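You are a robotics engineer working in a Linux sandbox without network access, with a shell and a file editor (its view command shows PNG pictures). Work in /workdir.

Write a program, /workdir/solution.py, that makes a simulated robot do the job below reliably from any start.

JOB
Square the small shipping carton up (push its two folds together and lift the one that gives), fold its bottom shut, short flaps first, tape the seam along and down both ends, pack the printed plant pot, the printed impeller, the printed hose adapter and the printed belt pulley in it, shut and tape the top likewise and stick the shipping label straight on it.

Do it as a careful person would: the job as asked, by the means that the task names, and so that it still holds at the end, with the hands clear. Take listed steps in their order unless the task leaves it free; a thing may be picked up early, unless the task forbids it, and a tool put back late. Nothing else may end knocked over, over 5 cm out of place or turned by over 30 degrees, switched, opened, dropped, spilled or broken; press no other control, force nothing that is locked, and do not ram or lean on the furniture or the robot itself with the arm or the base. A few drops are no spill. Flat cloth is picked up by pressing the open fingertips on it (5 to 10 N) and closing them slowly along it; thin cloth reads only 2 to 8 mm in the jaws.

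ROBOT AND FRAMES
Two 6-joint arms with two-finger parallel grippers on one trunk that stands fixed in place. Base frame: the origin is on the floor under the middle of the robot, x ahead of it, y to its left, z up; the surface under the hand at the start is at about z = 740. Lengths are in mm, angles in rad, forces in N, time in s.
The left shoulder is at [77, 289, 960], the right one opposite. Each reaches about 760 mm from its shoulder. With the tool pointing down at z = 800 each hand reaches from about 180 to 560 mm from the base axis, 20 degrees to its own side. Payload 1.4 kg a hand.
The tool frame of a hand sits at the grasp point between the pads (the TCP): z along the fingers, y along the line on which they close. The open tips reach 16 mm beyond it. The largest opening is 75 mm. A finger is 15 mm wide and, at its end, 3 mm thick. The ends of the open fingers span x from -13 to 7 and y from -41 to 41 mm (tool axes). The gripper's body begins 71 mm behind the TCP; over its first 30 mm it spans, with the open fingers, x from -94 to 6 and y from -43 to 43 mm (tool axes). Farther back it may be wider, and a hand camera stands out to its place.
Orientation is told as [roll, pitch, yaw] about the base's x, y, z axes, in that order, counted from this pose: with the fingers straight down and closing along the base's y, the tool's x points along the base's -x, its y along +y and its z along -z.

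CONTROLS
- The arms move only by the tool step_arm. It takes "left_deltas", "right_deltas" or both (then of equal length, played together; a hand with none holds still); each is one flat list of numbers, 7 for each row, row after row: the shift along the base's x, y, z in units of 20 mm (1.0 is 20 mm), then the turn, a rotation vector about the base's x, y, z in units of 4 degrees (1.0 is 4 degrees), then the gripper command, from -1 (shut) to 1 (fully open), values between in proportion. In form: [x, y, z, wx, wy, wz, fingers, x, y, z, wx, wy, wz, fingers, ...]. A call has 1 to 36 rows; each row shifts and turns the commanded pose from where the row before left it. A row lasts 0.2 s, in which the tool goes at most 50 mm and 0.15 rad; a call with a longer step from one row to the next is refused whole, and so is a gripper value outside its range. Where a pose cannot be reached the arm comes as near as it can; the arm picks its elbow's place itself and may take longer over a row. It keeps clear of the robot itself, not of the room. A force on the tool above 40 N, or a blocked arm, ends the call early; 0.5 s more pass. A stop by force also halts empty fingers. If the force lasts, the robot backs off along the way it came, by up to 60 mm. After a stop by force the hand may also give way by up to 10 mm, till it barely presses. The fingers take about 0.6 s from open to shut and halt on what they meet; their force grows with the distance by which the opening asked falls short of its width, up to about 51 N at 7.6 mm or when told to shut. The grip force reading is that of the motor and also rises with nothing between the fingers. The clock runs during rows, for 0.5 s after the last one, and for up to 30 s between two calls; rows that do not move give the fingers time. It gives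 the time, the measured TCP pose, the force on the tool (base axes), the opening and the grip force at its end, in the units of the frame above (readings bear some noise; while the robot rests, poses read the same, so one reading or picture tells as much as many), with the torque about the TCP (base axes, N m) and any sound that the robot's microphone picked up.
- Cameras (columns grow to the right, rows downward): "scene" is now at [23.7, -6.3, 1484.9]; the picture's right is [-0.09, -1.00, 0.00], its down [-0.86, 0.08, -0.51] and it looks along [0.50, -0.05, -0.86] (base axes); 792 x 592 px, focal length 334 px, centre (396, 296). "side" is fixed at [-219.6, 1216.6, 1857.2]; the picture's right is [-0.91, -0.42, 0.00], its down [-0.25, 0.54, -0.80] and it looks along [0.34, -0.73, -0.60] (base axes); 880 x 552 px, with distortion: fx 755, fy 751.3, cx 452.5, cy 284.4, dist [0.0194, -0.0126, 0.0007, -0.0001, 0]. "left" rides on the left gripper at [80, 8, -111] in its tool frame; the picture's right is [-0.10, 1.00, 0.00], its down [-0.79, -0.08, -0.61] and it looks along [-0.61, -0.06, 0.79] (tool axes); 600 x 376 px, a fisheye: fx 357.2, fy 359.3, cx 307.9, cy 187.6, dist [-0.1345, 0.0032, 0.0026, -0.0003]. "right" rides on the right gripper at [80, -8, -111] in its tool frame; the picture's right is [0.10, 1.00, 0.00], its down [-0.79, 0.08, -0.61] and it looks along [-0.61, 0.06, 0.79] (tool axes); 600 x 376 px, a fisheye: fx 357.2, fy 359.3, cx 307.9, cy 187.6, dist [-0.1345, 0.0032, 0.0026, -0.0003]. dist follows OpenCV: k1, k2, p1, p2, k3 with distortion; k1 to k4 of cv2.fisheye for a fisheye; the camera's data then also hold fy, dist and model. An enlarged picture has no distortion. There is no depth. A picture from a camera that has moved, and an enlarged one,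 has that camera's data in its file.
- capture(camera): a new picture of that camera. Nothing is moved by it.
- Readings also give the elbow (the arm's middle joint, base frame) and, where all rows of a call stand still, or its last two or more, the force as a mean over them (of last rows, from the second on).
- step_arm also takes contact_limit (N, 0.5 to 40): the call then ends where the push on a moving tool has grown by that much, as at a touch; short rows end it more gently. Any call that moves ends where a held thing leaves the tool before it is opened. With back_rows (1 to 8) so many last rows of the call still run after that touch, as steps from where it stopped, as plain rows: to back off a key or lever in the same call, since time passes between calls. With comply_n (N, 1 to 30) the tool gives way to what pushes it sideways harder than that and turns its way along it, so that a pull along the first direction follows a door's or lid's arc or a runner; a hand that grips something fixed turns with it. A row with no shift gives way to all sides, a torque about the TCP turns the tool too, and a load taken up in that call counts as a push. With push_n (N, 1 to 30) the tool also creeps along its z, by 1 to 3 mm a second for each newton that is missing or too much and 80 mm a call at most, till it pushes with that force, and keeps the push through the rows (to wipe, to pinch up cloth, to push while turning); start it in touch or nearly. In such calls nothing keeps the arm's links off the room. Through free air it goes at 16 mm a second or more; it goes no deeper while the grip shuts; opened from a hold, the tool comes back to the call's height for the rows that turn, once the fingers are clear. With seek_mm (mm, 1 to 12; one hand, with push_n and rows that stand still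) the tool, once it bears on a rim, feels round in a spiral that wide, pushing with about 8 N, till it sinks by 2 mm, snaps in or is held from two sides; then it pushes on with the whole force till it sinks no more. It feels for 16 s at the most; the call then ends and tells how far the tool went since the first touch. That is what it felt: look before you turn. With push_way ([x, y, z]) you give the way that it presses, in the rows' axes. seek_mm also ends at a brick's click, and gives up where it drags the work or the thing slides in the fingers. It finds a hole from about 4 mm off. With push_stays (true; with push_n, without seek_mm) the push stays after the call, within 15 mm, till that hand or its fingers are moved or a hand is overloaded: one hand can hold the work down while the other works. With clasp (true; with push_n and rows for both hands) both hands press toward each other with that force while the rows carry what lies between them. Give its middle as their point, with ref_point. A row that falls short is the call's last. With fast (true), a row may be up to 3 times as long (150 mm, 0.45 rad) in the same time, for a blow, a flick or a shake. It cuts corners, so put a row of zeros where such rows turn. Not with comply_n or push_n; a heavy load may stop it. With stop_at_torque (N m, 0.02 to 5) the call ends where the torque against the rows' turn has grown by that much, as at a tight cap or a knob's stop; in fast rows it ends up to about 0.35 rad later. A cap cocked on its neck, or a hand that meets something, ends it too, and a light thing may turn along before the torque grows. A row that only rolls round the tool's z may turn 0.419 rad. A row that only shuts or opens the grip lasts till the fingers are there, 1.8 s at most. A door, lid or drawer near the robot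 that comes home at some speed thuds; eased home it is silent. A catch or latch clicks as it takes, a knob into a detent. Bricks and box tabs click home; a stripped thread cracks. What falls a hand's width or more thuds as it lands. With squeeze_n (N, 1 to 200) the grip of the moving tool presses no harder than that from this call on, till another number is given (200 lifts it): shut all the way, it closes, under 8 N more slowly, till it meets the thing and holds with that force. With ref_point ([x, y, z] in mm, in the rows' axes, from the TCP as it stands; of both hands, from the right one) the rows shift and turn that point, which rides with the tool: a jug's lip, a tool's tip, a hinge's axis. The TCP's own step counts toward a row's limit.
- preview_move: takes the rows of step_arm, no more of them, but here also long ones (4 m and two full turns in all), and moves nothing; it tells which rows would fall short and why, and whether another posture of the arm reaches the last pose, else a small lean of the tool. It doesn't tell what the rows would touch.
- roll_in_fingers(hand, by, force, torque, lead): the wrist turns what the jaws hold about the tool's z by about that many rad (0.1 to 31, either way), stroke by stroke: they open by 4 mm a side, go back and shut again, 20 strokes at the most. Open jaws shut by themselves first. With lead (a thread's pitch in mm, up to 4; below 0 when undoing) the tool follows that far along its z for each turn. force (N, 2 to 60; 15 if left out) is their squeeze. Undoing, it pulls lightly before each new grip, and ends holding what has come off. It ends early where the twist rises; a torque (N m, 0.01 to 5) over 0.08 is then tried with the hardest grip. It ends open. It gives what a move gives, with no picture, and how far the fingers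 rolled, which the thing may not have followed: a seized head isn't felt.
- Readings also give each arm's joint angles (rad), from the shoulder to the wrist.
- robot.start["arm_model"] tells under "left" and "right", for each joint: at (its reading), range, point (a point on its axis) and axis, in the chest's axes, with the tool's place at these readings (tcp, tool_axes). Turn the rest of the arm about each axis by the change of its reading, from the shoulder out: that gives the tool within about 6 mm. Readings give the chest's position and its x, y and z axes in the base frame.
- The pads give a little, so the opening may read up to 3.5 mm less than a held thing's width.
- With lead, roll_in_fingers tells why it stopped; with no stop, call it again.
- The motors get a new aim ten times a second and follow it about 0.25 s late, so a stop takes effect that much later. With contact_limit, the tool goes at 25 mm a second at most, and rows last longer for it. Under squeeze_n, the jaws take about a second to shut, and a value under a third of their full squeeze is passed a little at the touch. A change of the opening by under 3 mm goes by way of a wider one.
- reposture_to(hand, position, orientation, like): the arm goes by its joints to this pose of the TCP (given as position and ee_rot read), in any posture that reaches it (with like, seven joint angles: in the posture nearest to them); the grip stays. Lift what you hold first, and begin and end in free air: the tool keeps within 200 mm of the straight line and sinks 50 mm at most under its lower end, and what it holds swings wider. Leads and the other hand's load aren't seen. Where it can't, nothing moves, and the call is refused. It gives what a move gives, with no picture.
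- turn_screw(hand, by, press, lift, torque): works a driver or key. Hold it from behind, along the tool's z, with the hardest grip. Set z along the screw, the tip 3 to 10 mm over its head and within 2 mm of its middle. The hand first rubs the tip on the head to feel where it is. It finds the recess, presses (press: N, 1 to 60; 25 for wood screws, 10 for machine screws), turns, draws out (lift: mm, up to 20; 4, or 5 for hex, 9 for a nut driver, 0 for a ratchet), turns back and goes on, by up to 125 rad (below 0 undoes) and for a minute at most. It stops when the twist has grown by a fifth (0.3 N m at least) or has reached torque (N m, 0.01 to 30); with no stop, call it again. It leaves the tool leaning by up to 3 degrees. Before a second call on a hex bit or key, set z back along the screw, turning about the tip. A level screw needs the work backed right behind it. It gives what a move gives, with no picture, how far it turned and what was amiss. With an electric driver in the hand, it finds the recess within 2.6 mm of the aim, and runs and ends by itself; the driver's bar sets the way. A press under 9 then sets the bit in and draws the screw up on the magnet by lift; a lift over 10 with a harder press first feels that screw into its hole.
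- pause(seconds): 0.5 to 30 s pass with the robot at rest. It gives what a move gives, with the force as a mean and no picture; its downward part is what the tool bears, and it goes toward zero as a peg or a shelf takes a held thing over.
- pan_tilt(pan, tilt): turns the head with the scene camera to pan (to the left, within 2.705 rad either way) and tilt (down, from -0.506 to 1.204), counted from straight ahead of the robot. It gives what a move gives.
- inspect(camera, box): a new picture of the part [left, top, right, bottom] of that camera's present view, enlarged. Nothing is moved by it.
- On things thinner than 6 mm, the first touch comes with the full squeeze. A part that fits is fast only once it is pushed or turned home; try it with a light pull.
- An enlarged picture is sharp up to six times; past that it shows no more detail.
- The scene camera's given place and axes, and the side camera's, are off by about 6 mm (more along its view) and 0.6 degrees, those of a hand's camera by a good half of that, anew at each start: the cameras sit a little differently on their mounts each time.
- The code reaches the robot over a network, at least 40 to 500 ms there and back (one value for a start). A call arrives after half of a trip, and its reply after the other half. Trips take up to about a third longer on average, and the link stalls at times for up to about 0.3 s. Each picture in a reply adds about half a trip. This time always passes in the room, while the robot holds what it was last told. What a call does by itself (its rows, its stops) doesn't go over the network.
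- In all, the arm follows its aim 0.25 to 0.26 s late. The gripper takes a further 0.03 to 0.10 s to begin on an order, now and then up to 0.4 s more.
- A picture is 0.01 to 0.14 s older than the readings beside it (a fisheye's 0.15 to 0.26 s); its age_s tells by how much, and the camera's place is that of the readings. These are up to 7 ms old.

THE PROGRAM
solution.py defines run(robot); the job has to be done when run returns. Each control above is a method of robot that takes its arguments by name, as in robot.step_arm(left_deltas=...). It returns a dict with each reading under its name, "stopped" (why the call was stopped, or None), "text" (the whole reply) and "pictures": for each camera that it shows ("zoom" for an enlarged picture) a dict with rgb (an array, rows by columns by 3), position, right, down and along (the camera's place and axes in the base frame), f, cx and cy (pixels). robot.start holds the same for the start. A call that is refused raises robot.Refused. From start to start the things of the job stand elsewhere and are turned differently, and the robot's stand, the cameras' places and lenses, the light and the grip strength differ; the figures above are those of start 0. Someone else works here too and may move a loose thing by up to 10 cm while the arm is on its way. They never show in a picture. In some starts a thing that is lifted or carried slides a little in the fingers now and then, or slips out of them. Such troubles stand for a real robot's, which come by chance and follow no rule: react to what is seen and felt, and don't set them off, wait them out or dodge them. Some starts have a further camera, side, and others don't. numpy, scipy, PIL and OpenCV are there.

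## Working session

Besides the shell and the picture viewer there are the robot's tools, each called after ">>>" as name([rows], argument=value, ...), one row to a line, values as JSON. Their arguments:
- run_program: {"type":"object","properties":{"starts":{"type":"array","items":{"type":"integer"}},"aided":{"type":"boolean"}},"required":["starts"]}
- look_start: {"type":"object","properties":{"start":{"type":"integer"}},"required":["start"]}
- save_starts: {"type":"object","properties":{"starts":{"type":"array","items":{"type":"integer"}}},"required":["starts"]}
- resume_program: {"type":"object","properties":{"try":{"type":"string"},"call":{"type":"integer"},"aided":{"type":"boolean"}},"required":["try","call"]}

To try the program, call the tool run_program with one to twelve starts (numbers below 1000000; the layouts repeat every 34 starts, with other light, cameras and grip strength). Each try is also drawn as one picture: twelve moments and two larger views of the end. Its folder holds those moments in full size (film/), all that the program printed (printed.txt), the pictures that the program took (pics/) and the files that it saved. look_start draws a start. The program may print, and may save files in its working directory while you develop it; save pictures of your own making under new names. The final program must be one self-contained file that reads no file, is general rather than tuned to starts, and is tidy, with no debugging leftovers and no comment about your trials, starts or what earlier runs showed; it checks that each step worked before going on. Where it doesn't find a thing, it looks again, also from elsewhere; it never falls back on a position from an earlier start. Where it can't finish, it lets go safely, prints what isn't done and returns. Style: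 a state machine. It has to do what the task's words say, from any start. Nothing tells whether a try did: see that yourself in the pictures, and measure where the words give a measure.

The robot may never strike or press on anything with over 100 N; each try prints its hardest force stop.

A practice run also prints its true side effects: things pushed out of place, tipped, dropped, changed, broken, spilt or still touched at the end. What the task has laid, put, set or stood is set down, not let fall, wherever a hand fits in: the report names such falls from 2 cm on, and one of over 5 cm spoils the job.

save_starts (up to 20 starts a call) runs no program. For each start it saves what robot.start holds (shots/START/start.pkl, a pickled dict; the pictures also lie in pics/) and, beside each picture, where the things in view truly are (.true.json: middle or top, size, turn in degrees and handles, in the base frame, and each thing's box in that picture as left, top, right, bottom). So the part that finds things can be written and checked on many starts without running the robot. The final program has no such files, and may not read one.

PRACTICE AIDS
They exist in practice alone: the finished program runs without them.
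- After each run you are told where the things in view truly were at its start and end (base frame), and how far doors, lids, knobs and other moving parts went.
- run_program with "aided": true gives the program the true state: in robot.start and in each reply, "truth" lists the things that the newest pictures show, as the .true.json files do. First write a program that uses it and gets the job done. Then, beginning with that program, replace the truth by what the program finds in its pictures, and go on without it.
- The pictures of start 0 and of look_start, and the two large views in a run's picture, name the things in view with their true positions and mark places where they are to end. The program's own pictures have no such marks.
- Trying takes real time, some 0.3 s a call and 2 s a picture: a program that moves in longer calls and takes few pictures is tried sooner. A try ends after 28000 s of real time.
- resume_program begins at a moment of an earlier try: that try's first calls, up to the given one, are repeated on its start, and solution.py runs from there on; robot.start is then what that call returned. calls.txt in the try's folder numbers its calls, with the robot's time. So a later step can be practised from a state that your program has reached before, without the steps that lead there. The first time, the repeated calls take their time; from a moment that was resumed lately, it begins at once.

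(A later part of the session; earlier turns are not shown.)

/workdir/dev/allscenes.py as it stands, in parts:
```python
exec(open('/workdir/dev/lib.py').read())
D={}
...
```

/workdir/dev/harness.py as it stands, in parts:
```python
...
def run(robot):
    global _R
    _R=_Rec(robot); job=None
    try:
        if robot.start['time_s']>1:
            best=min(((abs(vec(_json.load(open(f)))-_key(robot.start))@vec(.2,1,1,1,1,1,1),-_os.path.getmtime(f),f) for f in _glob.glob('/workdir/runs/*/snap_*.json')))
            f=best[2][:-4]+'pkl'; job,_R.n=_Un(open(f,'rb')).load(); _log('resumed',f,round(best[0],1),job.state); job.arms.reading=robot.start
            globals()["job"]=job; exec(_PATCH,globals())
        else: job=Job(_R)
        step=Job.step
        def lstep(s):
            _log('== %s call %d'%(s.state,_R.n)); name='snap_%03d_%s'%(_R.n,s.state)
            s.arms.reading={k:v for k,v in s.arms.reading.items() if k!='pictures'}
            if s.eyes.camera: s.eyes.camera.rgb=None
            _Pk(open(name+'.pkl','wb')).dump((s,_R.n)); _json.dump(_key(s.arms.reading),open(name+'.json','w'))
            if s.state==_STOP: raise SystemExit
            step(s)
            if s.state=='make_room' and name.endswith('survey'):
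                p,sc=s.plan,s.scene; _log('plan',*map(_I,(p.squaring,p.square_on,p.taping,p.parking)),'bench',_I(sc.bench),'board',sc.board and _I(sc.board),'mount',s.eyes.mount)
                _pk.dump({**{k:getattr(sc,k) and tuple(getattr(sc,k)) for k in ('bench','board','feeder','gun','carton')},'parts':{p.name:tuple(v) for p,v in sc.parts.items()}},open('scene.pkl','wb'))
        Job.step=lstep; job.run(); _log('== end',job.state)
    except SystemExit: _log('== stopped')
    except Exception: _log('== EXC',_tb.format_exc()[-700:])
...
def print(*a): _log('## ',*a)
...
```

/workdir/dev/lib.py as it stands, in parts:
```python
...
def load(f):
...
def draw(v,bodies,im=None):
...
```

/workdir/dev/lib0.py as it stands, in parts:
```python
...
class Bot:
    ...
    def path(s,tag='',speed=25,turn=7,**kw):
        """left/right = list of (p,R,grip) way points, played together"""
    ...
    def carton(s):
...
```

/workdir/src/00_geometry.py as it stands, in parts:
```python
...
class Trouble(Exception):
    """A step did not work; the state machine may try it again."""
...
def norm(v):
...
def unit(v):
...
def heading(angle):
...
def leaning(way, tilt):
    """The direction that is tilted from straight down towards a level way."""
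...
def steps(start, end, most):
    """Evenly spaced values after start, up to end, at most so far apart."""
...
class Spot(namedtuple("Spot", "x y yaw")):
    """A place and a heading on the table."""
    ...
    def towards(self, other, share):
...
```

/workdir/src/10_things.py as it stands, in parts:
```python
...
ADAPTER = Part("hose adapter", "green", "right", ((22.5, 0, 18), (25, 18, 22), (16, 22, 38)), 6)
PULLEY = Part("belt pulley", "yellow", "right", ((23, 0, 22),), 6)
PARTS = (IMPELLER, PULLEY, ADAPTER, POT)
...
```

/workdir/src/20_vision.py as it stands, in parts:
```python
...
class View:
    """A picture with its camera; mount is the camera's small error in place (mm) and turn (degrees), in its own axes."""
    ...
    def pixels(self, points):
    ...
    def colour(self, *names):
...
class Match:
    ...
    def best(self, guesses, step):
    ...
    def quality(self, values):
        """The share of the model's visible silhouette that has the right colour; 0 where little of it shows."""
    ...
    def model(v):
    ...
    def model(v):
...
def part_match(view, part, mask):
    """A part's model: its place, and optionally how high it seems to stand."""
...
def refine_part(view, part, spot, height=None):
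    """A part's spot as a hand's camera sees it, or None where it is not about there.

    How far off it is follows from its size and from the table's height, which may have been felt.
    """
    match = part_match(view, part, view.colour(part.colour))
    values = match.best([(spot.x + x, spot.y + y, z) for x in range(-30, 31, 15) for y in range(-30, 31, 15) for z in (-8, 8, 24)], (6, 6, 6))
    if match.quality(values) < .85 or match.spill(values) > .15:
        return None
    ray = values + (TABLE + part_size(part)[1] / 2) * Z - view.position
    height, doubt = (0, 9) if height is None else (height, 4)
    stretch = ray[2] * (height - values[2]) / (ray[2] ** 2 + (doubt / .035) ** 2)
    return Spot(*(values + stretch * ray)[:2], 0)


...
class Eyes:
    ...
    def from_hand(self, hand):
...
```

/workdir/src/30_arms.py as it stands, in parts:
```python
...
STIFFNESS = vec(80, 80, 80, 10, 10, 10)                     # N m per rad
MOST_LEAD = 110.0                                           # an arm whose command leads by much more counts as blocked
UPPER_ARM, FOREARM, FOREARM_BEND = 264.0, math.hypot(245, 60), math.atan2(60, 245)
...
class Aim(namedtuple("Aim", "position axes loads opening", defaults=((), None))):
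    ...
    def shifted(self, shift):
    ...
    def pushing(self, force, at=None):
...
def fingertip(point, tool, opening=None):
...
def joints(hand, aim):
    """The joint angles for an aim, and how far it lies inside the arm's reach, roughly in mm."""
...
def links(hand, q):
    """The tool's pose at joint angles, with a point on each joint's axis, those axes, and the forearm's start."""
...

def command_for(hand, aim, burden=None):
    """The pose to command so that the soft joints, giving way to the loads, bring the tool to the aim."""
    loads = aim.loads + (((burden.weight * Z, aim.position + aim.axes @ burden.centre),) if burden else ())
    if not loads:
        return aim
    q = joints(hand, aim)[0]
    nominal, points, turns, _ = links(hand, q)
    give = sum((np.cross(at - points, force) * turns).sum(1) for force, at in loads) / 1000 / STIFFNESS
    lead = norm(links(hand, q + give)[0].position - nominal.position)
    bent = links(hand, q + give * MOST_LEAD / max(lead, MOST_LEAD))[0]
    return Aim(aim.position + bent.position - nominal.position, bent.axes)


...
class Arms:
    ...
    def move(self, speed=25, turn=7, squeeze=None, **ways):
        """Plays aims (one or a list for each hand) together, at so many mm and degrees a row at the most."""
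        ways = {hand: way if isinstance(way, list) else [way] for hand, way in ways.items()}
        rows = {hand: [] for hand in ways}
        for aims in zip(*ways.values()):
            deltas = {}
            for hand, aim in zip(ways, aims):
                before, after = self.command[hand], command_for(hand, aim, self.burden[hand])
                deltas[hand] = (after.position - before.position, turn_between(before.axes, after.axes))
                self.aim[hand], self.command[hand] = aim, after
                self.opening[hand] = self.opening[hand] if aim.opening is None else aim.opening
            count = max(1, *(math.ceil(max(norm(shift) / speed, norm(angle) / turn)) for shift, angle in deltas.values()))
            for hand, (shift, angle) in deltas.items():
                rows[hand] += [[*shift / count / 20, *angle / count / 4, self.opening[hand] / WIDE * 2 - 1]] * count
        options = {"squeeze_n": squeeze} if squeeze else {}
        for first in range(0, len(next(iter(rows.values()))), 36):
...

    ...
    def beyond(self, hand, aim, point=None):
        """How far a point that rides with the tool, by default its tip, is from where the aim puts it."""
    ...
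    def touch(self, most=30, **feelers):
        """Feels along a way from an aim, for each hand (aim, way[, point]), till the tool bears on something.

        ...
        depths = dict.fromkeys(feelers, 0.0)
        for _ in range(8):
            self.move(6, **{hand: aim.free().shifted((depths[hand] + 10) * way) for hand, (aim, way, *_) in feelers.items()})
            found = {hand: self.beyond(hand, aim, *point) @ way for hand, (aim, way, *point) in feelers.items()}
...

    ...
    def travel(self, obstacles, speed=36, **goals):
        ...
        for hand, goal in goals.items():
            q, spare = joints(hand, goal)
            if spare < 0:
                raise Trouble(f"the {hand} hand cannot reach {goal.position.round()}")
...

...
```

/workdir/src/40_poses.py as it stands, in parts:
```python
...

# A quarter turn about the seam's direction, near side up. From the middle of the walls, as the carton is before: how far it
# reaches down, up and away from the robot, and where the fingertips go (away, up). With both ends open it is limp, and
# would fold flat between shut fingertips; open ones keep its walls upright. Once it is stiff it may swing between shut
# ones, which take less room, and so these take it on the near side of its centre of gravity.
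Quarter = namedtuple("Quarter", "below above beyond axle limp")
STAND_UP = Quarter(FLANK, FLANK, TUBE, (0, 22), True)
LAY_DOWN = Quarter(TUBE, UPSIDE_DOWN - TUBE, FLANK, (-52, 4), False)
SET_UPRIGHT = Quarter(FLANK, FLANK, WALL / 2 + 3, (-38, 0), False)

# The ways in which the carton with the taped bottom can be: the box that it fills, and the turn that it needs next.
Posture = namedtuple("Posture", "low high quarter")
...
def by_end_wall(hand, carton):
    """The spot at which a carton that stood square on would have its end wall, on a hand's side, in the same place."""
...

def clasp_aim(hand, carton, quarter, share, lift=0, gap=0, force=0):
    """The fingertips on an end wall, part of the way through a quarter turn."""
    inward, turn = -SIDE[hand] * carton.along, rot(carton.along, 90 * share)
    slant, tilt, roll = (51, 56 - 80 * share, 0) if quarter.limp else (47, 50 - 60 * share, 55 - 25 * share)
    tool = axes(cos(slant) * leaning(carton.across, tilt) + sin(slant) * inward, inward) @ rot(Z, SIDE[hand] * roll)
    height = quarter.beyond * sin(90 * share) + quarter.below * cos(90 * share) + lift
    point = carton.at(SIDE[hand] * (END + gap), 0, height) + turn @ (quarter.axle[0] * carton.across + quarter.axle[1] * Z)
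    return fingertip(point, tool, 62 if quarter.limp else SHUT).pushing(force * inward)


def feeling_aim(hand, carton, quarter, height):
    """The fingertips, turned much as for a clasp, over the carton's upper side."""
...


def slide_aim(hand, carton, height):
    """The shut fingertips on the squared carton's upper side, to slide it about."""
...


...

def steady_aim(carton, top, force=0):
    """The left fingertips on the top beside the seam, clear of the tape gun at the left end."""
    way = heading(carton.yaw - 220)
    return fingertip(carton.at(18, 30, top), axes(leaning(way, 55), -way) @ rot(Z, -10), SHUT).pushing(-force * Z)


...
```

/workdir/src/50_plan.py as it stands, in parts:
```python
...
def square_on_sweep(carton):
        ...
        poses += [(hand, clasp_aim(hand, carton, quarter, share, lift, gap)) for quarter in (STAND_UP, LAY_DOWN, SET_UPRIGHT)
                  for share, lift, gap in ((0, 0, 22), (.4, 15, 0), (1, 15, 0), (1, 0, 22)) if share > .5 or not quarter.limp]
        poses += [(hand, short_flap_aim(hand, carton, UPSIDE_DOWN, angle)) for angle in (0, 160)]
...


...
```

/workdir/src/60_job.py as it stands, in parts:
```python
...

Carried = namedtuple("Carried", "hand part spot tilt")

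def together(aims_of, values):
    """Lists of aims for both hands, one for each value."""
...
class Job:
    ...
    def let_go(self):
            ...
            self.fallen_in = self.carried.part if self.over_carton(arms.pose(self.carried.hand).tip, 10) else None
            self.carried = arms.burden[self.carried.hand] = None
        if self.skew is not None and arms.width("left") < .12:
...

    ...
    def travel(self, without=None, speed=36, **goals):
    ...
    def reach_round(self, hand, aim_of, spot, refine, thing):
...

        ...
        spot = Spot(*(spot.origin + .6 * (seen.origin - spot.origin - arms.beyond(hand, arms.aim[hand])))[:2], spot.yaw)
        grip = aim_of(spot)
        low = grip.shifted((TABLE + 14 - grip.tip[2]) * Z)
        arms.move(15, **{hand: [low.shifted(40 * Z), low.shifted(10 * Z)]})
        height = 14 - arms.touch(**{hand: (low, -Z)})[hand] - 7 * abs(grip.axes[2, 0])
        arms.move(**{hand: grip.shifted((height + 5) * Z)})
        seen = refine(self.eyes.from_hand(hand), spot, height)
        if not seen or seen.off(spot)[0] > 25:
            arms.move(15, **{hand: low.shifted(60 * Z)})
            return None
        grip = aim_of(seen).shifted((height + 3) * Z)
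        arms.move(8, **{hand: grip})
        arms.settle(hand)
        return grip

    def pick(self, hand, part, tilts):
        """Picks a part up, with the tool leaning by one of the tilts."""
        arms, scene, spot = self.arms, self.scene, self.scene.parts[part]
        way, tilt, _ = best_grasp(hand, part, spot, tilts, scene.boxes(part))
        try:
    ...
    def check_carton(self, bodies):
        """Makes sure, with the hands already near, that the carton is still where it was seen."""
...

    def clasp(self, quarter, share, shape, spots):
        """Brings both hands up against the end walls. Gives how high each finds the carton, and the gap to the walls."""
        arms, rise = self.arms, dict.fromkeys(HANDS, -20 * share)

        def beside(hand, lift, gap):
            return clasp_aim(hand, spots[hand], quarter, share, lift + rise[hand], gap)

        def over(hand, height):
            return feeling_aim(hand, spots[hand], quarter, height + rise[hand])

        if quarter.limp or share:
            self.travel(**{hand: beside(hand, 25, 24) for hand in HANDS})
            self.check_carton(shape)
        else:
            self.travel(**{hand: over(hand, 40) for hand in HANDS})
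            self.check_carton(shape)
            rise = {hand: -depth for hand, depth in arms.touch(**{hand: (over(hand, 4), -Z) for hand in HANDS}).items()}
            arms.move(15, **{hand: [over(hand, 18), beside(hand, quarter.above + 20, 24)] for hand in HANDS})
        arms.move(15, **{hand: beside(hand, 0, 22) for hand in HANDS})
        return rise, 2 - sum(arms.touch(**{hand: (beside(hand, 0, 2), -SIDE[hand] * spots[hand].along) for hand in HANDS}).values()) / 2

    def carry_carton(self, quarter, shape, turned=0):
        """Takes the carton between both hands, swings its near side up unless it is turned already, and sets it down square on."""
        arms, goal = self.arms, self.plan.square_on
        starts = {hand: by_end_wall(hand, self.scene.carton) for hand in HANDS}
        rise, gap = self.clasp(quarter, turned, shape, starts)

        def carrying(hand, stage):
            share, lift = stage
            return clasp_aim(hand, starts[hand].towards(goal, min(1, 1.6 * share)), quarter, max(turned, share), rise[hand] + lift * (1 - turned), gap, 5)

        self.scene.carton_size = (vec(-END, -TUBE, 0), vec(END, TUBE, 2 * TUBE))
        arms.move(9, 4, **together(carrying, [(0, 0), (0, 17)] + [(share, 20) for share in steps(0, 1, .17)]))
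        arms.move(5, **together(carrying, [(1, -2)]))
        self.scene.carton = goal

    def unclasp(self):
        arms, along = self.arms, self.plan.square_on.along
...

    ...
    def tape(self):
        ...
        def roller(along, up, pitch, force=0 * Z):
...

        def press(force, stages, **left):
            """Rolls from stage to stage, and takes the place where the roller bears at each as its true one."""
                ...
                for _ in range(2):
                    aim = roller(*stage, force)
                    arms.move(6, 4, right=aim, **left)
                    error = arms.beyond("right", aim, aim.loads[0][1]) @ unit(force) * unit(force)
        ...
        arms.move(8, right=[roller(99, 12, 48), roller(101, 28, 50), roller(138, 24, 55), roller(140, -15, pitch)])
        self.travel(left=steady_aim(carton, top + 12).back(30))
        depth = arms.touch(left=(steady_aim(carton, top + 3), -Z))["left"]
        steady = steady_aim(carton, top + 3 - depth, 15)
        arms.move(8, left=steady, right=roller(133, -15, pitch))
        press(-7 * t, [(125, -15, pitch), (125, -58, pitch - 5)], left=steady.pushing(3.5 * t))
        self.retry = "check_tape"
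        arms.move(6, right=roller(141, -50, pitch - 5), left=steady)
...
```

>>> resume_program(try="081_start13", call=270, aided=true)

```text
start 13: the program ran to its end; ended at 648 s after 7 calls; force stops 0; side effects: none; picture: runs/086_start13/film.png
truly, at the start (base frame, mm): small shipping carton middle [438.0, 21.0, 742.0], turned -80.0 degrees; printed plant pot middle [398.0, 216.0, 764.0], turned 60.0 degrees; small shipping carton inside top [394.0, 13.0, 818.0], turned -80.0 degrees; printed impeller middle [641.0, -32.0, 753.0], turned -125.0 degrees; printed hose adapter middle [408.0, -299.0, 759.0], turned -51.0 degrees; printed belt pulley middle [387.0, -452.0, 751.0], turned 40.0 degrees; shipping label middle [581.0, 215.0, 815.0], turned -23.0 degrees; small shipping carton back bottom flap middle [377.0, -143.0, 751.0], turned to 0.0 degrees (shut 90.0, open 0.0); small shipping carton back wall middle [464.0, -127.0, 751.0], turned to 178.0 degrees (shut 90.0, open 0.0); cooling duct middle [405.0, 432.0, 750.0], turned -90.0 degrees; steel thumb nut middle [400.0, 550.0, 749.0], turned -90.0 degrees; small shipping carton front bottom flap middle [351.0, 5.0, 742.0], turned to 0.0 degrees (shut 90.0, open 0.0); small shipping carton back top flap middle [552.0, -112.0, 751.0], turned to 0.0 degrees (shut 90.0, open 0.0); small shipping carton left bottom flap middle [348.0, 40.0, 748.0], turned to 0.0 degrees (shut 90.0, open 0.0); silicone heater cover middle [490.0, 420.0, 751.0], turned -90.0 degrees; small shipping carton left wall middle [432.0, 55.0, 748.0], turned to 2.0 degrees (shut 90.0, open 0.0)
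truly, at the end (base frame, mm): small shipping carton middle [492.0, 4.0, 792.0], turned -90.0 degrees; printed plant pot middle [398.0, 216.0, 764.0], turned 60.0 degrees; small shipping carton inside top [415.0, 5.0, 748.0], turned -90.0 degrees; printed impeller middle [334.0, 261.0, 753.0], turned -116.0 degrees; printed hose adapter middle [344.0, -371.0, 759.0], turned -56.0 degrees; printed belt pulley middle [387.0, -452.0, 751.0], turned 40.0 degrees; shipping label middle [582.0, 214.0, 815.0], turned -22.0 degrees; small shipping carton left wall middle [416.0, 116.0, 792.0], turned to 89.5 degrees (shut 90.0, open 0.0); cooling duct middle [405.0, 432.0, 750.0], turned -90.0 degrees; small shipping carton left top flap middle [416.0, 124.0, 876.0], turned to -12.0 degrees (shut 90.0, open 0.0); small shipping carton left bottom flap middle [416.0, 79.0, 756.0], turned to 105.2 degrees (shut 90.0, open 0.0); silicone heater cover middle [490.0, 420.0, 751.0], turned -90.0 degrees; label feeder middle [591.0, 238.0, 777.0], turned -22.0 degrees; new nozzle middle [570.0, 386.0, 764.0], turned -90.0 degrees; small shipping carton back wall middle [338.0, 4.0, 792.0], turned to 90.5 degrees (shut 90.0, open 0.0); small shipping carton back bottom flap middle [376.0, 4.0, 742.0], turned to 90.9 degrees (shut 90.0, open 0.0)
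truly, parts that move: small shipping carton back bottom flap turns from 90 (shut) to 0 (open) degrees: 0 at the start, -1.3 to 91.3 on the way, 90.9 at the end; small shipping carton back wall turns from 90 (shut) to 0 (open) degrees: 178 at the start, 45 to 178 on the way, 90.5 at the end; small shipping carton front bottom flap turns from 90 (shut) to 0 (open) degrees: 0 at the start, -0.1 to 91.6 on the way, 91.2 at the end; small shipping carton back top flap turns from 90 (shut) to 0 (open) degrees: 0 at the start, -1.5 to 11.5 on the way, 0.9 at the end; small shipping carton left bottom flap turns from 90 (shut) to 0 (open) degrees: 0 at the start, 0 to 172 on the way, 105.2 at the end; small shipping carton left wall turns from 90 (shut) to 0 (open) degrees: 2 at the start, 2 to 135 on the way, 89.5 at the end; small shipping carton front top flap turns from 90 (shut) to 0 (open) degrees: 0 at the start, -1 to 7.4 on the way, -0 at the end; small shipping carton left top flap turns from 90 (shut) to 0 (open) degrees: 0 at the start, -25.9 to 0.4 on the way, -12 at the end
[339.6, 259.1, 774.7] [-1.9, 1.4, 3.1] [-0.18, 0.08, -0.13] [0.152, 0.175, 0.0, 2.826, -0.569, 1.587, 0.017] None
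[339.3, 258.7, 773.8] [-4.6, 2.1, 11.2] [-0.28, 0.34, -0.22] [0.154, 0.18, 0.0, 2.827, -0.574, 1.588, 0.019] None
[339.3, 258.9, 773.2] [-8.6, 2.8, 18.1] [-0.33, 0.54, -0.31] [0.15, 0.185, 0.0, 2.829, -0.581, 1.583, 0.017] None
[339.2, 259.6, 772.3] [-11.8, 2.3, 25.8] [-0.2, 0.79, -0.18] [0.148, 0.19, 0.0, 2.833, -0.593, 1.583, 0.017] None
```

```bash
cd /workdir && d=$(ls -d runs/086*); cat $d/printed.txt; ls $d/pics/*.png | tail -3; python3 dev/mont.py view/a.png 3 0.6 $(ls $d/pics/*.png | tail -3)
```

```text
[339.6, 259.1, 774.7] [-1.9, 1.4, 3.1] [-0.18, 0.08, -0.13] [0.152, 0.175, 0.0, 2.826, -0.569, 1.587, 0.017] None
[339.3, 258.7, 773.8] [-4.6, 2.1, 11.2] [-0.28, 0.34, -0.22] [0.154, 0.18, 0.0, 2.827, -0.574, 1.588, 0.019] None
[339.3, 258.9, 773.2] [-8.6, 2.8, 18.1] [-0.33, 0.54, -0.31] [0.15, 0.185, 0.0, 2.829, -0.581, 1.583, 0.017] None
[339.2, 259.6, 772.3] [-11.8, 2.3, 25.8] [-0.2, 0.79, -0.18] [0.148, 0.19, 0.0, 2.833, -0.593, 1.583, 0.017] None
runs/086_start13/pics/322_zoom.png
runs/086_start13/pics/323_left.png
runs/086_start13/pics/324_zoom.png
```

View /workdir/view/a.png

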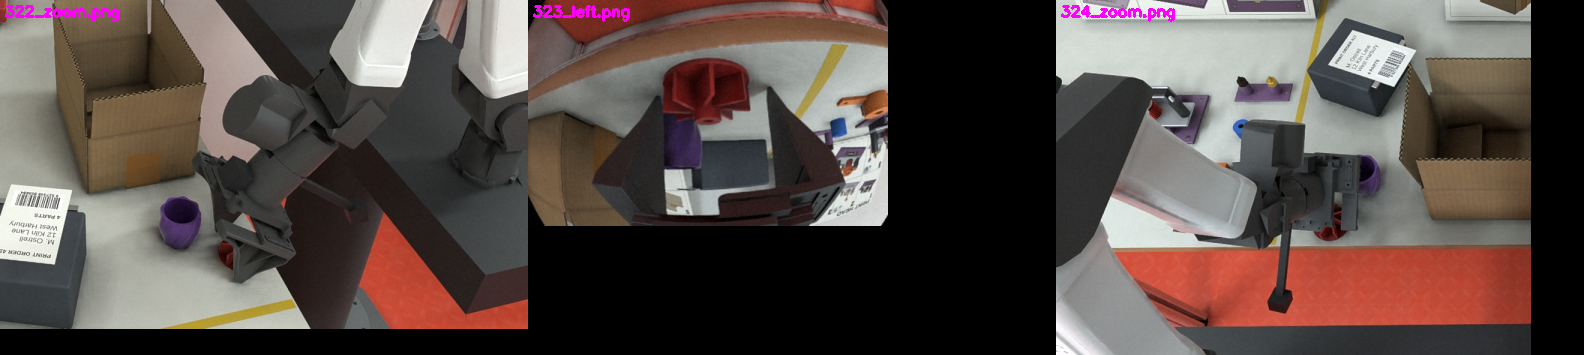

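```bash
cd /workdir && grep -h "refine_part" runs/0[5-8]*/log.txt | awk '{$1=$2="";print}' | sed 's/,0 / /g; s/ y.*//' | awk '!s[$0]++' | tail -60; sed -n '/^def part_match/,/^def refine_part/p;/^class Match/,/^def /p' src/20_vision.py
```

```text
  #73 impeller 257,298 from 258,304 | 262,307,753
  #11 impeller 647,-28 from 638,-31 | 641,-32,753
  #17 impeller 648,-24 from 645,-28 | 641,-32,753
  #32 hose adapter 405,-298 from 407,-297 | 408,-299,759
  #39 hose adapter 408,-296 from 405,-298 | 408,-299,759
  #11 hose adapter 307,-219 from 307,-214 | 308,-216,759
  #18 hose adapter 307,-218 from 306,-216 | 308,-216,759
  #11 hose adapter 486,-290 from 479,-287 | 480,-288,759
  #18 hose adapter 482,-290 from 483,-288 | 480,-288,759
  #34 plant pot 587,283 from 585,282 | 586,282,764
  #42 plant pot 590,281 from 586,281 | 586,282,764
  #11 hose adapter 405,-271 from 405,-278 | 406,-279,759
  #18 hose adapter 402,-277 from 404,-273 | 406,-279,759
  #11 impeller 509,139 from 495,141 | 500,142,753
  #17 impeller 504,141 from 505,140 | 500,142,753
  #33 hose adapter 450,-345 from 448,-341 | 450,-344,759
  #40 hose adapter 448,-347 from 450,-344 | 450,-344,759
  #56 plant pot 558,333 from 557,342 | 554,340,764
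  #63 plant pot 556,335 from 558,336 | 554,340,764
  #11 hose adapter 385,-211 from 385,-213 | 389,-214,759
  #18 hose adapter 385,-214 from 385,-212 | 389,-214,759
  #11 hose adapter 233,-286 from 228,-285 | 229,-287,759
  #17 hose adapter 228,-285 from 231,-286 | 229,-287,759
  #11 impeller 647,-28 from 642,-31 | 641,-32,753
  #17 impeller 647,-24 from 646,-29 | 641,-32,753
  #32 hose adapter None from 408,-298 | 344,-371,759
  #269 impeller 343,256 from 339,266 | 334,261,753
  #282 impeller 344,256 from 335,259 | 334,261,753
  #295 impeller 343,256 from 334,259 | 334,261,753
  #308 impeller None from 332,256 | 334,261,753
  #319 impeller 344,256 from 335,259 | 334,261,753
  #332 impeller 343,256 from 335,259 | 334,261,753
  #345 impeller 343,255 from 334,259 | 334,261,753
  #358 impeller 344,257 from 335,259 | 334,261,753
  #371 impeller 343,256 from 335,259 | 334,261,753
  #384 impeller None from 332,256 | 334,261,753
  #395 impeller None from 332,256 | 334,261,753
  #406 impeller None from 332,256 | 334,261,753
  #417 impeller 343,256 from 333,259 | 334,261,753
  #430 impeller 344,257 from 335,259 | 334,261,753
  #11 hose adapter 307,-219 from 306,-214 | 308,-216,759
  #11 plant pot 587,285 from 589,285 | 586,282,764
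  #19 plant pot 592,283 from 588,285 | 586,282,764
  #237 impeller 459,261 from 452,252 | 455,256,753
  #244 impeller 464,258 from 457,258 | 455,256,753
  #263 belt pulley 509,-383 from 510,-375 | 510,-374,751
  #270 belt pulley 505,-399 from 509,-381 | 510,-374,751
  #11 hose adapter 404,-272 from 405,-279 | 406,-279,759
  #11 impeller 508,139 from 495,142 | 500,142,753
  #18 impeller 504,141 from 504,140 | 500,142,753
  #34 belt pulley 472,-433 from 469,-428 | 471,-431,751
  #41 belt pulley 470,-434 from 471,-431 | 471,-431,751
  #57 hose adapter 448,-345 from 448,-341 | 450,-344,759
  #64 hose adapter 447,-345 from 448,-344 | 450,-344,759
  #80 plant pot 556,334 from 557,344 | 554,340,764
  #87 plant pot 554,335 from 557,338 | 554,340,764
  #11 hose adapter 386,-209 from 388,-212 | 389,-214,759
  #18 hose adapter 385,-215 from 386,-210 | 389,-214,759
  #11 hose adapter 232,-286 from 226,-286 | 229,-287,759
  #17 hose adapter 228,-284 from 231,-287 | 229,-287,759
class Match:
    """Fits a model to a picture. The model gives, for its parameters, a list of convex bodies for each evidence."""

    def __init__(self, view, model, *evidences):
        self.view, self.model, self.evidences = view, model, evidences

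    def score(self, values):
        return sum(cv2.mean(evidence, mask)[0] * cv2.countNonZero(mask)
                   for evidence, mask in zip(self.evidences, map(self.view.silhouette, self.model(values))))

    def best(self, guesses, step):
        values = vec(max(guesses, key=self.score))
        for scale in (1, .3):
            simplex = np.vstack([values, values + np.diag(vec(step) * scale)])
            values = minimize(lambda v: -self.score(v), values, method="Nelder-Mead",
                              options=dict(initial_simplex=simplex, xatol=.2, fatol=2, maxfev=70 * len(values))).x
        return values

    def quality(self, values):
        """The share of the model's visible silhouette that has the right colour; 0 where little of it shows."""
        masks = [self.view.silhouette(bodies) > 0 for bodies in self.model(values)]
        votes = np.concatenate([evidence[mask] for evidence, mask in zip(self.evidences, masks)])
        return float((votes > 0).sum() / max(np.count_nonzero(votes), .35 * len(votes), 1))

    def spill(self, values):
        """The share of a rim round the silhouette that has the model's colour too."""
        mask = self.view.silhouette(self.model(values)[0])
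        width = max(3, int(.2 * math.sqrt(mask.sum())))
        rim = cv2.dilate(mask, np.ones((2 * width + 1,) * 2, np.uint8)) > cv2.dilate(mask, np.ones((3, 3), np.uint8))
        return float((self.evidences[0][rim] > 0).mean()) if rim.any() else 1.0


def find_mount(pictures):
def part_match(view, part, mask):
    """A part's model: its place, and optionally how high it seems to stand."""
    drums = [drum(0, 0, *d) for d in part.drums]
    return Match(view, lambda v: [[body + (v[0], v[1], TABLE + sum(v[2:])) for body in drums]], view.evidence(mask, view.colour("black")))


def find_part(view, part, bench):
    mask = view.colour(part.colour) & (view.silhouette([work_top(bench)]) > 0)
    match = part_match(view, part, mask)
    width = int(28 * view.focal[0] / (view.position[2] - TABLE)) | 1
    found = []
    for middle in view.blobs(cv2.blur(mask.astype(np.float32), (width, width)) > .6, TABLE + part_size(part)[1] / 2, 20)[:6]:
        values = match.best([middle[:2]], (6, 6))
        found.append((match.quality(values) - match.spill(values), *values))
    return Spot(*max(found)[1:], 0) if found and max(found)[0] > .6 else None


def refine_part(view, part, spot, height=None):
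```

```bash
cd /workdir && cat > /tmp/a.py <<'E'
exec(open('/workdir/dev/lib.py').read())
out=[]
for f,part,sp in (('081_start22/pics/311_zoom',PULLEY,Spot(509,-381,0)),('081_start22/pics/304_zoom',PULLEY,Spot(509,-381,0)),('081_start22/pics/292_zoom',IMPELLER,Spot(457,258,0))):
    v=View(load('/workdir/runs/'+f)); colours = v.rgb[::4, ::4].reshape(-1, 3); v.white=np.median(colours[(colours.min(1) > .72 * colours.max(1)) & (colours.max(1) > 70)],0)
    m=v.colour(part.colour); match=part_match(v,part,m)
    values = match.best([(sp.x + x, sp.y + y, z) for x in range(-30, 31, 15) for y in range(-30, 31, 15) for z in (-8, 8, 24)], (6, 6, 6)); print(values,match.quality(values),v.position)
    im=np.clip(v.rgb[...,::-1]*1.7,0,255).astype(np.uint8); im2=im.copy(); im2[m]=(255,0,255); draw(v,match.model(values)[0],im2)
    c=v.pixels(values+TABLE*Z+10*Z).astype(int).ravel(); cut=lambda i:cv2.resize(i[c[1]-70:c[1]+70,c[0]-90:c[0]+90],None,fx=2.5,fy=2.5)
    out.append(np.vstack([cut(im),cut(im2)]))
cv2.imwrite('/workdir/view/a.png',np.hstack(out))
E
python3 /tmp/a.py
```

```text
[ 504.3 -406.1  -10.1] 0.9089942589836275 [ 519.6 -247.3  793.3]
[ 508.6 -384.3   -2.2] 0.9859024012393494 [ 524.6 -241.   860.8]
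[ 48917.7  12550.  -87793.3] 0.0 [  23.3   -0.1 1484.1]
```

View /workdir/view/a.png

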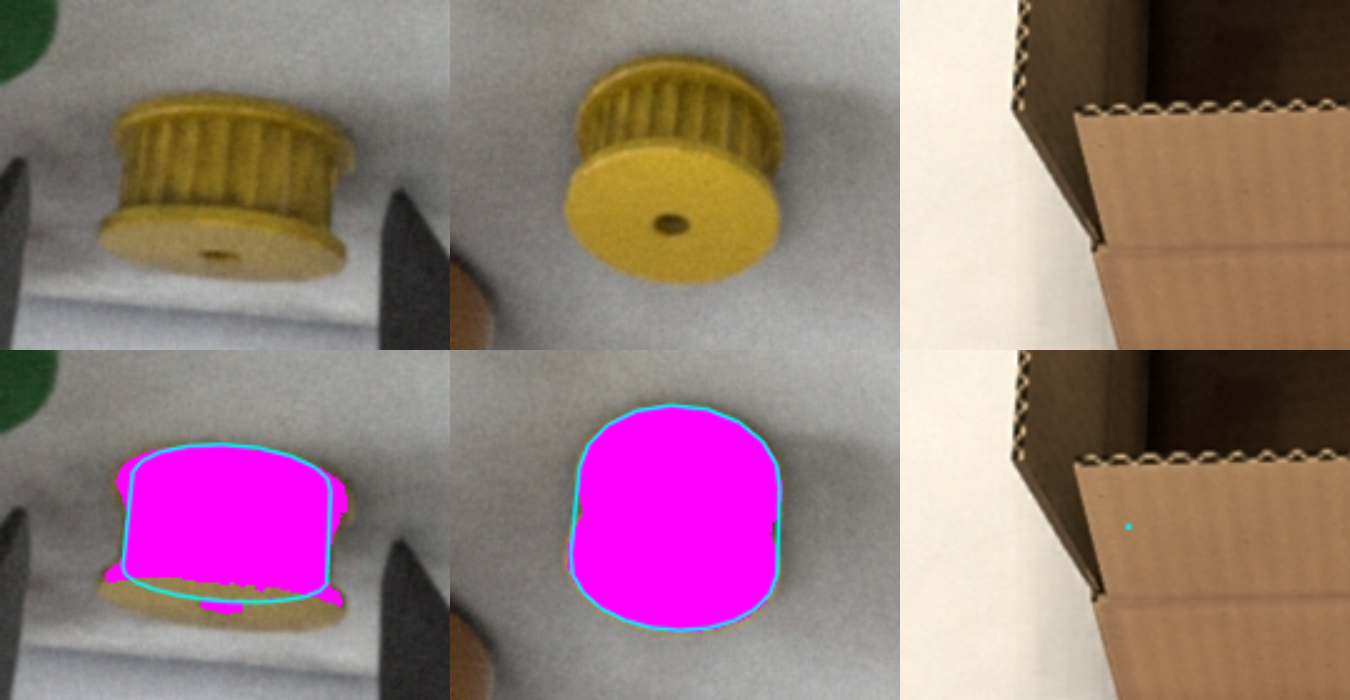

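```bash
cd /workdir && cat > /tmp/e.py <<'E'
import sys; sys.path.insert(0,'/workdir/dev'); from ed import *
sub('10_things','((23, 0, 22),), 6)','((23, 0, 3), (20, 3, 19), (23, 19, 22)), 6)')
sub('20_vision','''    How far off it is follows from its size and from the table's height, which may have been felt.
''','''    How far off it is follows from its size, which tells less at a low angle, from the table's height, which may have
    been felt, and from where it was seen before.
''')
sub('20_vision','''    height, doubt = (0, 9) if height is None else (height, 4)
    stretch = ray[2] * (height - values[2]) / (ray[2] ** 2 + (doubt / .035) ** 2)
    return Spot(*(values + stretch * ray)[:2], 0)
''','''    expected, doubts = (vec(spot.x, spot.y, 0), vec(25, 25, 9)) if height is None else (vec(spot.x, spot.y, height), vec(7, 7, 4))
    stretch = ray / doubts ** 2 @ (expected - values) / (ray / doubts ** 2 @ ray + (unit(ray)[2] / .02) ** 2)
    return Spot(*(values + stretch * ray)[:2], 0)
''')
# arms
sub('30_arms','MOST_LEAD = 110.0','MOST_LEAD = 135.0')
sub('30_arms','''def command_for(hand, aim, burden=None):''','''def within_reach(hand, aim):
    """The aim, leaning about its fingertips as far as the wrist's range asks for."""
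    for _ in range(5):
        q = joints(hand, aim)[0]
        excess = q[3] - np.clip(q[3], LOWEST[3] + .025, HIGHEST[3] - .025)
        if abs(excess) < .003:
            break
        axes = rot(links(hand, q)[2][3], -.5 * math.degrees(excess)) @ aim.axes
        aim = aim._replace(position=aim.tip - TIP * axes[:, 2], axes=axes)
    return aim


def command_for(hand, aim, burden=None):''')
sub('30_arms','before, after = self.command[hand], command_for(hand, aim, self.burden[hand])','before, after = self.command[hand], within_reach(hand, command_for(hand, aim, self.burden[hand]))')
sub('30_arms','q, spare = joints(hand, goal)\n','q, spare = joints(hand, within_reach(hand, goal))\n')
sub('30_arms','''        for _ in range(8):
            self.move(6,''','''        for _ in range(16):
            self.move(6,''')
# poses
s=open('/workdir/src/40_poses.py').read()
a=s.index('# A quarter turn about'); b=s.index('# The ways in which the carton')
s=s[:a]+'''# A quarter turn about the seam's direction, near side up. From the middle of the walls, as the carton is before: how far it
# reaches down and away from the robot, and where the fingertips go (away, up). They are open, and so turn it with them.
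Quarter = namedtuple("Quarter", "below beyond axle")
STAND_UP = Quarter(FLANK, TUBE, (0, 22))
LAY_DOWN = Quarter(TUBE, FLANK, (-12, -6))
SET_UPRIGHT = Quarter(FLANK, WALL / 2 + 3, (-6, 12))

'''+s[b:]
open('/workdir/src/40_poses.py','w').write(s)
fn('40_poses','clasp_aim','''def clasp_aim(hand, carton, quarter, share, lift=0, gap=0, force=0):
    """The fingertips on an end wall, part of the way through a quarter turn."""
    inward, turn = -SIDE[hand] * carton.along, rot(carton.along, 90 * share)
    tool = axes(cos(51) * leaning(carton.across, 56 - 80 * share) + sin(51) * inward, inward)
    height = quarter.beyond * sin(90 * share) + quarter.below * cos(90 * share) + lift
    point = carton.at(SIDE[hand] * (END + gap), 0, height) + turn @ (quarter.axle[0] * carton.across + quarter.axle[1] * Z)
    return fingertip(point, tool, 62).pushing(force * inward)
''')
s=open('/workdir/src/40_poses.py').read()
a=s.index('def feeling_aim'); b=s.index('def slide_aim'); open('/workdir/src/40_poses.py','w').write(s[:a]+s[b:])
fn('40_poses','steady_aim','''def steady_aim(carton, top, force=0):
    """The left fingertips on the top beside the tape, clear of the tape gun at the left end."""
    way = heading(carton.yaw - 202)
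    return fingertip(carton.at(32, 40, top), axes(leaning(way, 39), -way), SHUT).pushing(-force * Z)
''')
sub('50_plan','if share > .5 or not quarter.limp]','if share > .5 or quarter != STAND_UP]')
# job
sub('60_job','self.carried = arms.burden[self.carried.hand] = None','arms.burden[self.carried.hand] = self.carried = None')
sub('60_job','''        grip = aim_of(spot)
        low = grip.shifted((TABLE + 14 - grip.tip[2]) * Z)
        arms.move(15, **{hand: [low.shifted(40 * Z), low.shifted(10 * Z)]})
        height = 14 - arms.touch(**{hand: (low, -Z)})[hand] - 7 * abs(grip.axes[2, 0])
        arms.move(**{hand: grip.shifted((height + 5) * Z)})
        seen = refine(self.eyes.from_hand(hand), spot, height)
        if not seen or seen.off(spot)[0] > 25:
            arms.move(15, **{hand: low.shifted(60 * Z)})
            return None
        grip = aim_of(seen).shifted((height + 3) * Z)
''','''        height = 14
        for _ in range(2):              # a touch well above the table may be a finger that has landed on the thing
            grip = aim_of(spot)
            low = grip.shifted((TABLE + height + 12 - grip.tip[2]) * Z)
            arms.move(12, **{hand: [low.shifted(22 * Z), low]})
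            height += 12 - arms.touch(height + 40, **{hand: (low, -Z)})[hand] - 7 * abs(grip.axes[2, 0])
            arms.move(**{hand: grip.shifted((height + 5) * Z)})
            spot = seen = refine(self.eyes.from_hand(hand), seen, height)
            if not seen or norm(aim_of(seen).tip - grip.tip) > 25:
                arms.move(15, **{hand: low.shifted(50 * Z)})
                return None
            if height < 10:
                break
        grip = aim_of(seen).shifted((height + 3) * Z)
''')
s=open('/workdir/src/60_job.py').read()
a=s.index('    def clasp(self'); b=s.index('    def unclasp')
s=s[:a]+'''    def clasp(self, quarter, share, shape, spots):
        """Presses both hands on the end walls, and gives the gap between where they bear and where the walls were seen."""
        arms, gap = self.arms, 0

        def beside(lift, *pressing):
            return {hand: clasp_aim(hand, spots[hand], quarter, share, lift - 20 * share, *pressing) for hand in HANDS}

        self.travel(**beside(25, 24))
        self.check_carton(shape)
        arms.move(15, **beside(0, 22))
        while gap > -25:
            arms.move(6, **beside(0, gap, CLASP))
            error = sum(arms.beyond(hand, arms.aim[hand]) @ spots[hand].along * SIDE[hand] for hand in HANDS) / 2
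            gap += error
            if error > -3:
                return gap
        raise Trouble("the hands did not bear on the end walls")

    def carry_carton(self, quarter, shape, turned=0):
        """Takes the carton between both hands, swings its near side up unless it is turned already, and sets it down square on."""
        arms, goal = self.arms, self.plan.square_on
        starts = {hand: by_end_wall(hand, self.scene.carton) for hand in HANDS}
        gap = self.clasp(quarter, turned, shape, starts)

        def carrying(hand, stage):
            share, lift = stage
            return clasp_aim(hand, starts[hand].towards(goal, min(1, 1.6 * share)), quarter, max(turned, share), -20 if turned else lift, gap, CLASP)

        self.scene.carton_size = (vec(-END, -TUBE, 0), vec(END, TUBE, 2 * TUBE))
        arms.move(9, 4, **together(carrying, [(0, 0), (0, 17)] + [(share, 20) for share in steps(0, 1, .17)]))
        arms.move(5, **together(carrying, [(1, -2)]))
        self.scene.carton = goal

'''+s[b:]
open('/workdir/src/60_job.py','w').write(s)
sub('60_job','''Carried = namedtuple''','''CLASP = 5.5                             # the force with which the hands hold the carton between them

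Carried = namedtuple''')
sub('60_job','def press(force, stages, **left):','def press(force, stages, pull=0, **left):')
sub('60_job','aim = roller(*stage, force)\n','aim = roller(*stage, force + pull)\n')
sub('60_job','''        arms.move(8, left=steady, right=roller(133, -15, pitch))
        press(-7 * t, [(125, -15, pitch), (125, -58, pitch - 5)], left=steady.pushing(3.5 * t))
''','''        arms.move(8, left=steady_aim(carton, top + 3 - depth, 8))
        arms.move(8, left=steady, right=roller(133, -15, pitch))
        press(-7 * t, [(125, -15, pitch), (125, -58, pitch - 5)], -2 * Z, left=steady.pushing(3.5 * t))
''')
E
python3 /tmp/e.py && ./mk none && python3 dev/why2.py sq,on,tp 2>&1 | tail -40
```

```text
05:49:27
0
1 on 370,-60,90: 10l r28 t42 b7:2 | 13l r49 t66 b7:3;
2
3
5
6 sq 424,100,90: 0l r101 t-10 b8:246 | cloud b6:-4 | cloud b7:-5 | cloud b8:-3; tp 402,-120,135: 8r r80 t0 b1:161;
7 sq 500,-160,90: cloud b6:-1; on 476,-100,90: 3l r10 t62 b3:235 | 15l r-12 t47 b8:244 | 16r r-52 t48 b6:98 | 17r r-62 t44 b6:77 | 20r r-2 t53 b6:100 | 21r r-9 t50 b6:79 | 24r r-8 t46 b6:77 | 25r r-18 t42 b6:56 | 30l r-70 t44 b8:249 | 31l r-33 t54 b8:275; tp 514,-140,135: 3l r2 t58 b8:243 | 11l r-32 t58 b8:293 | 12l r9 t59 b8:205;
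8
9
10
11
12 on 438,0,90: 13l r80 t57 b8:3;
13
14
15
16
17
18
19
20
21
22
23
24
25
26
27
28
29
30
31
32
33
```

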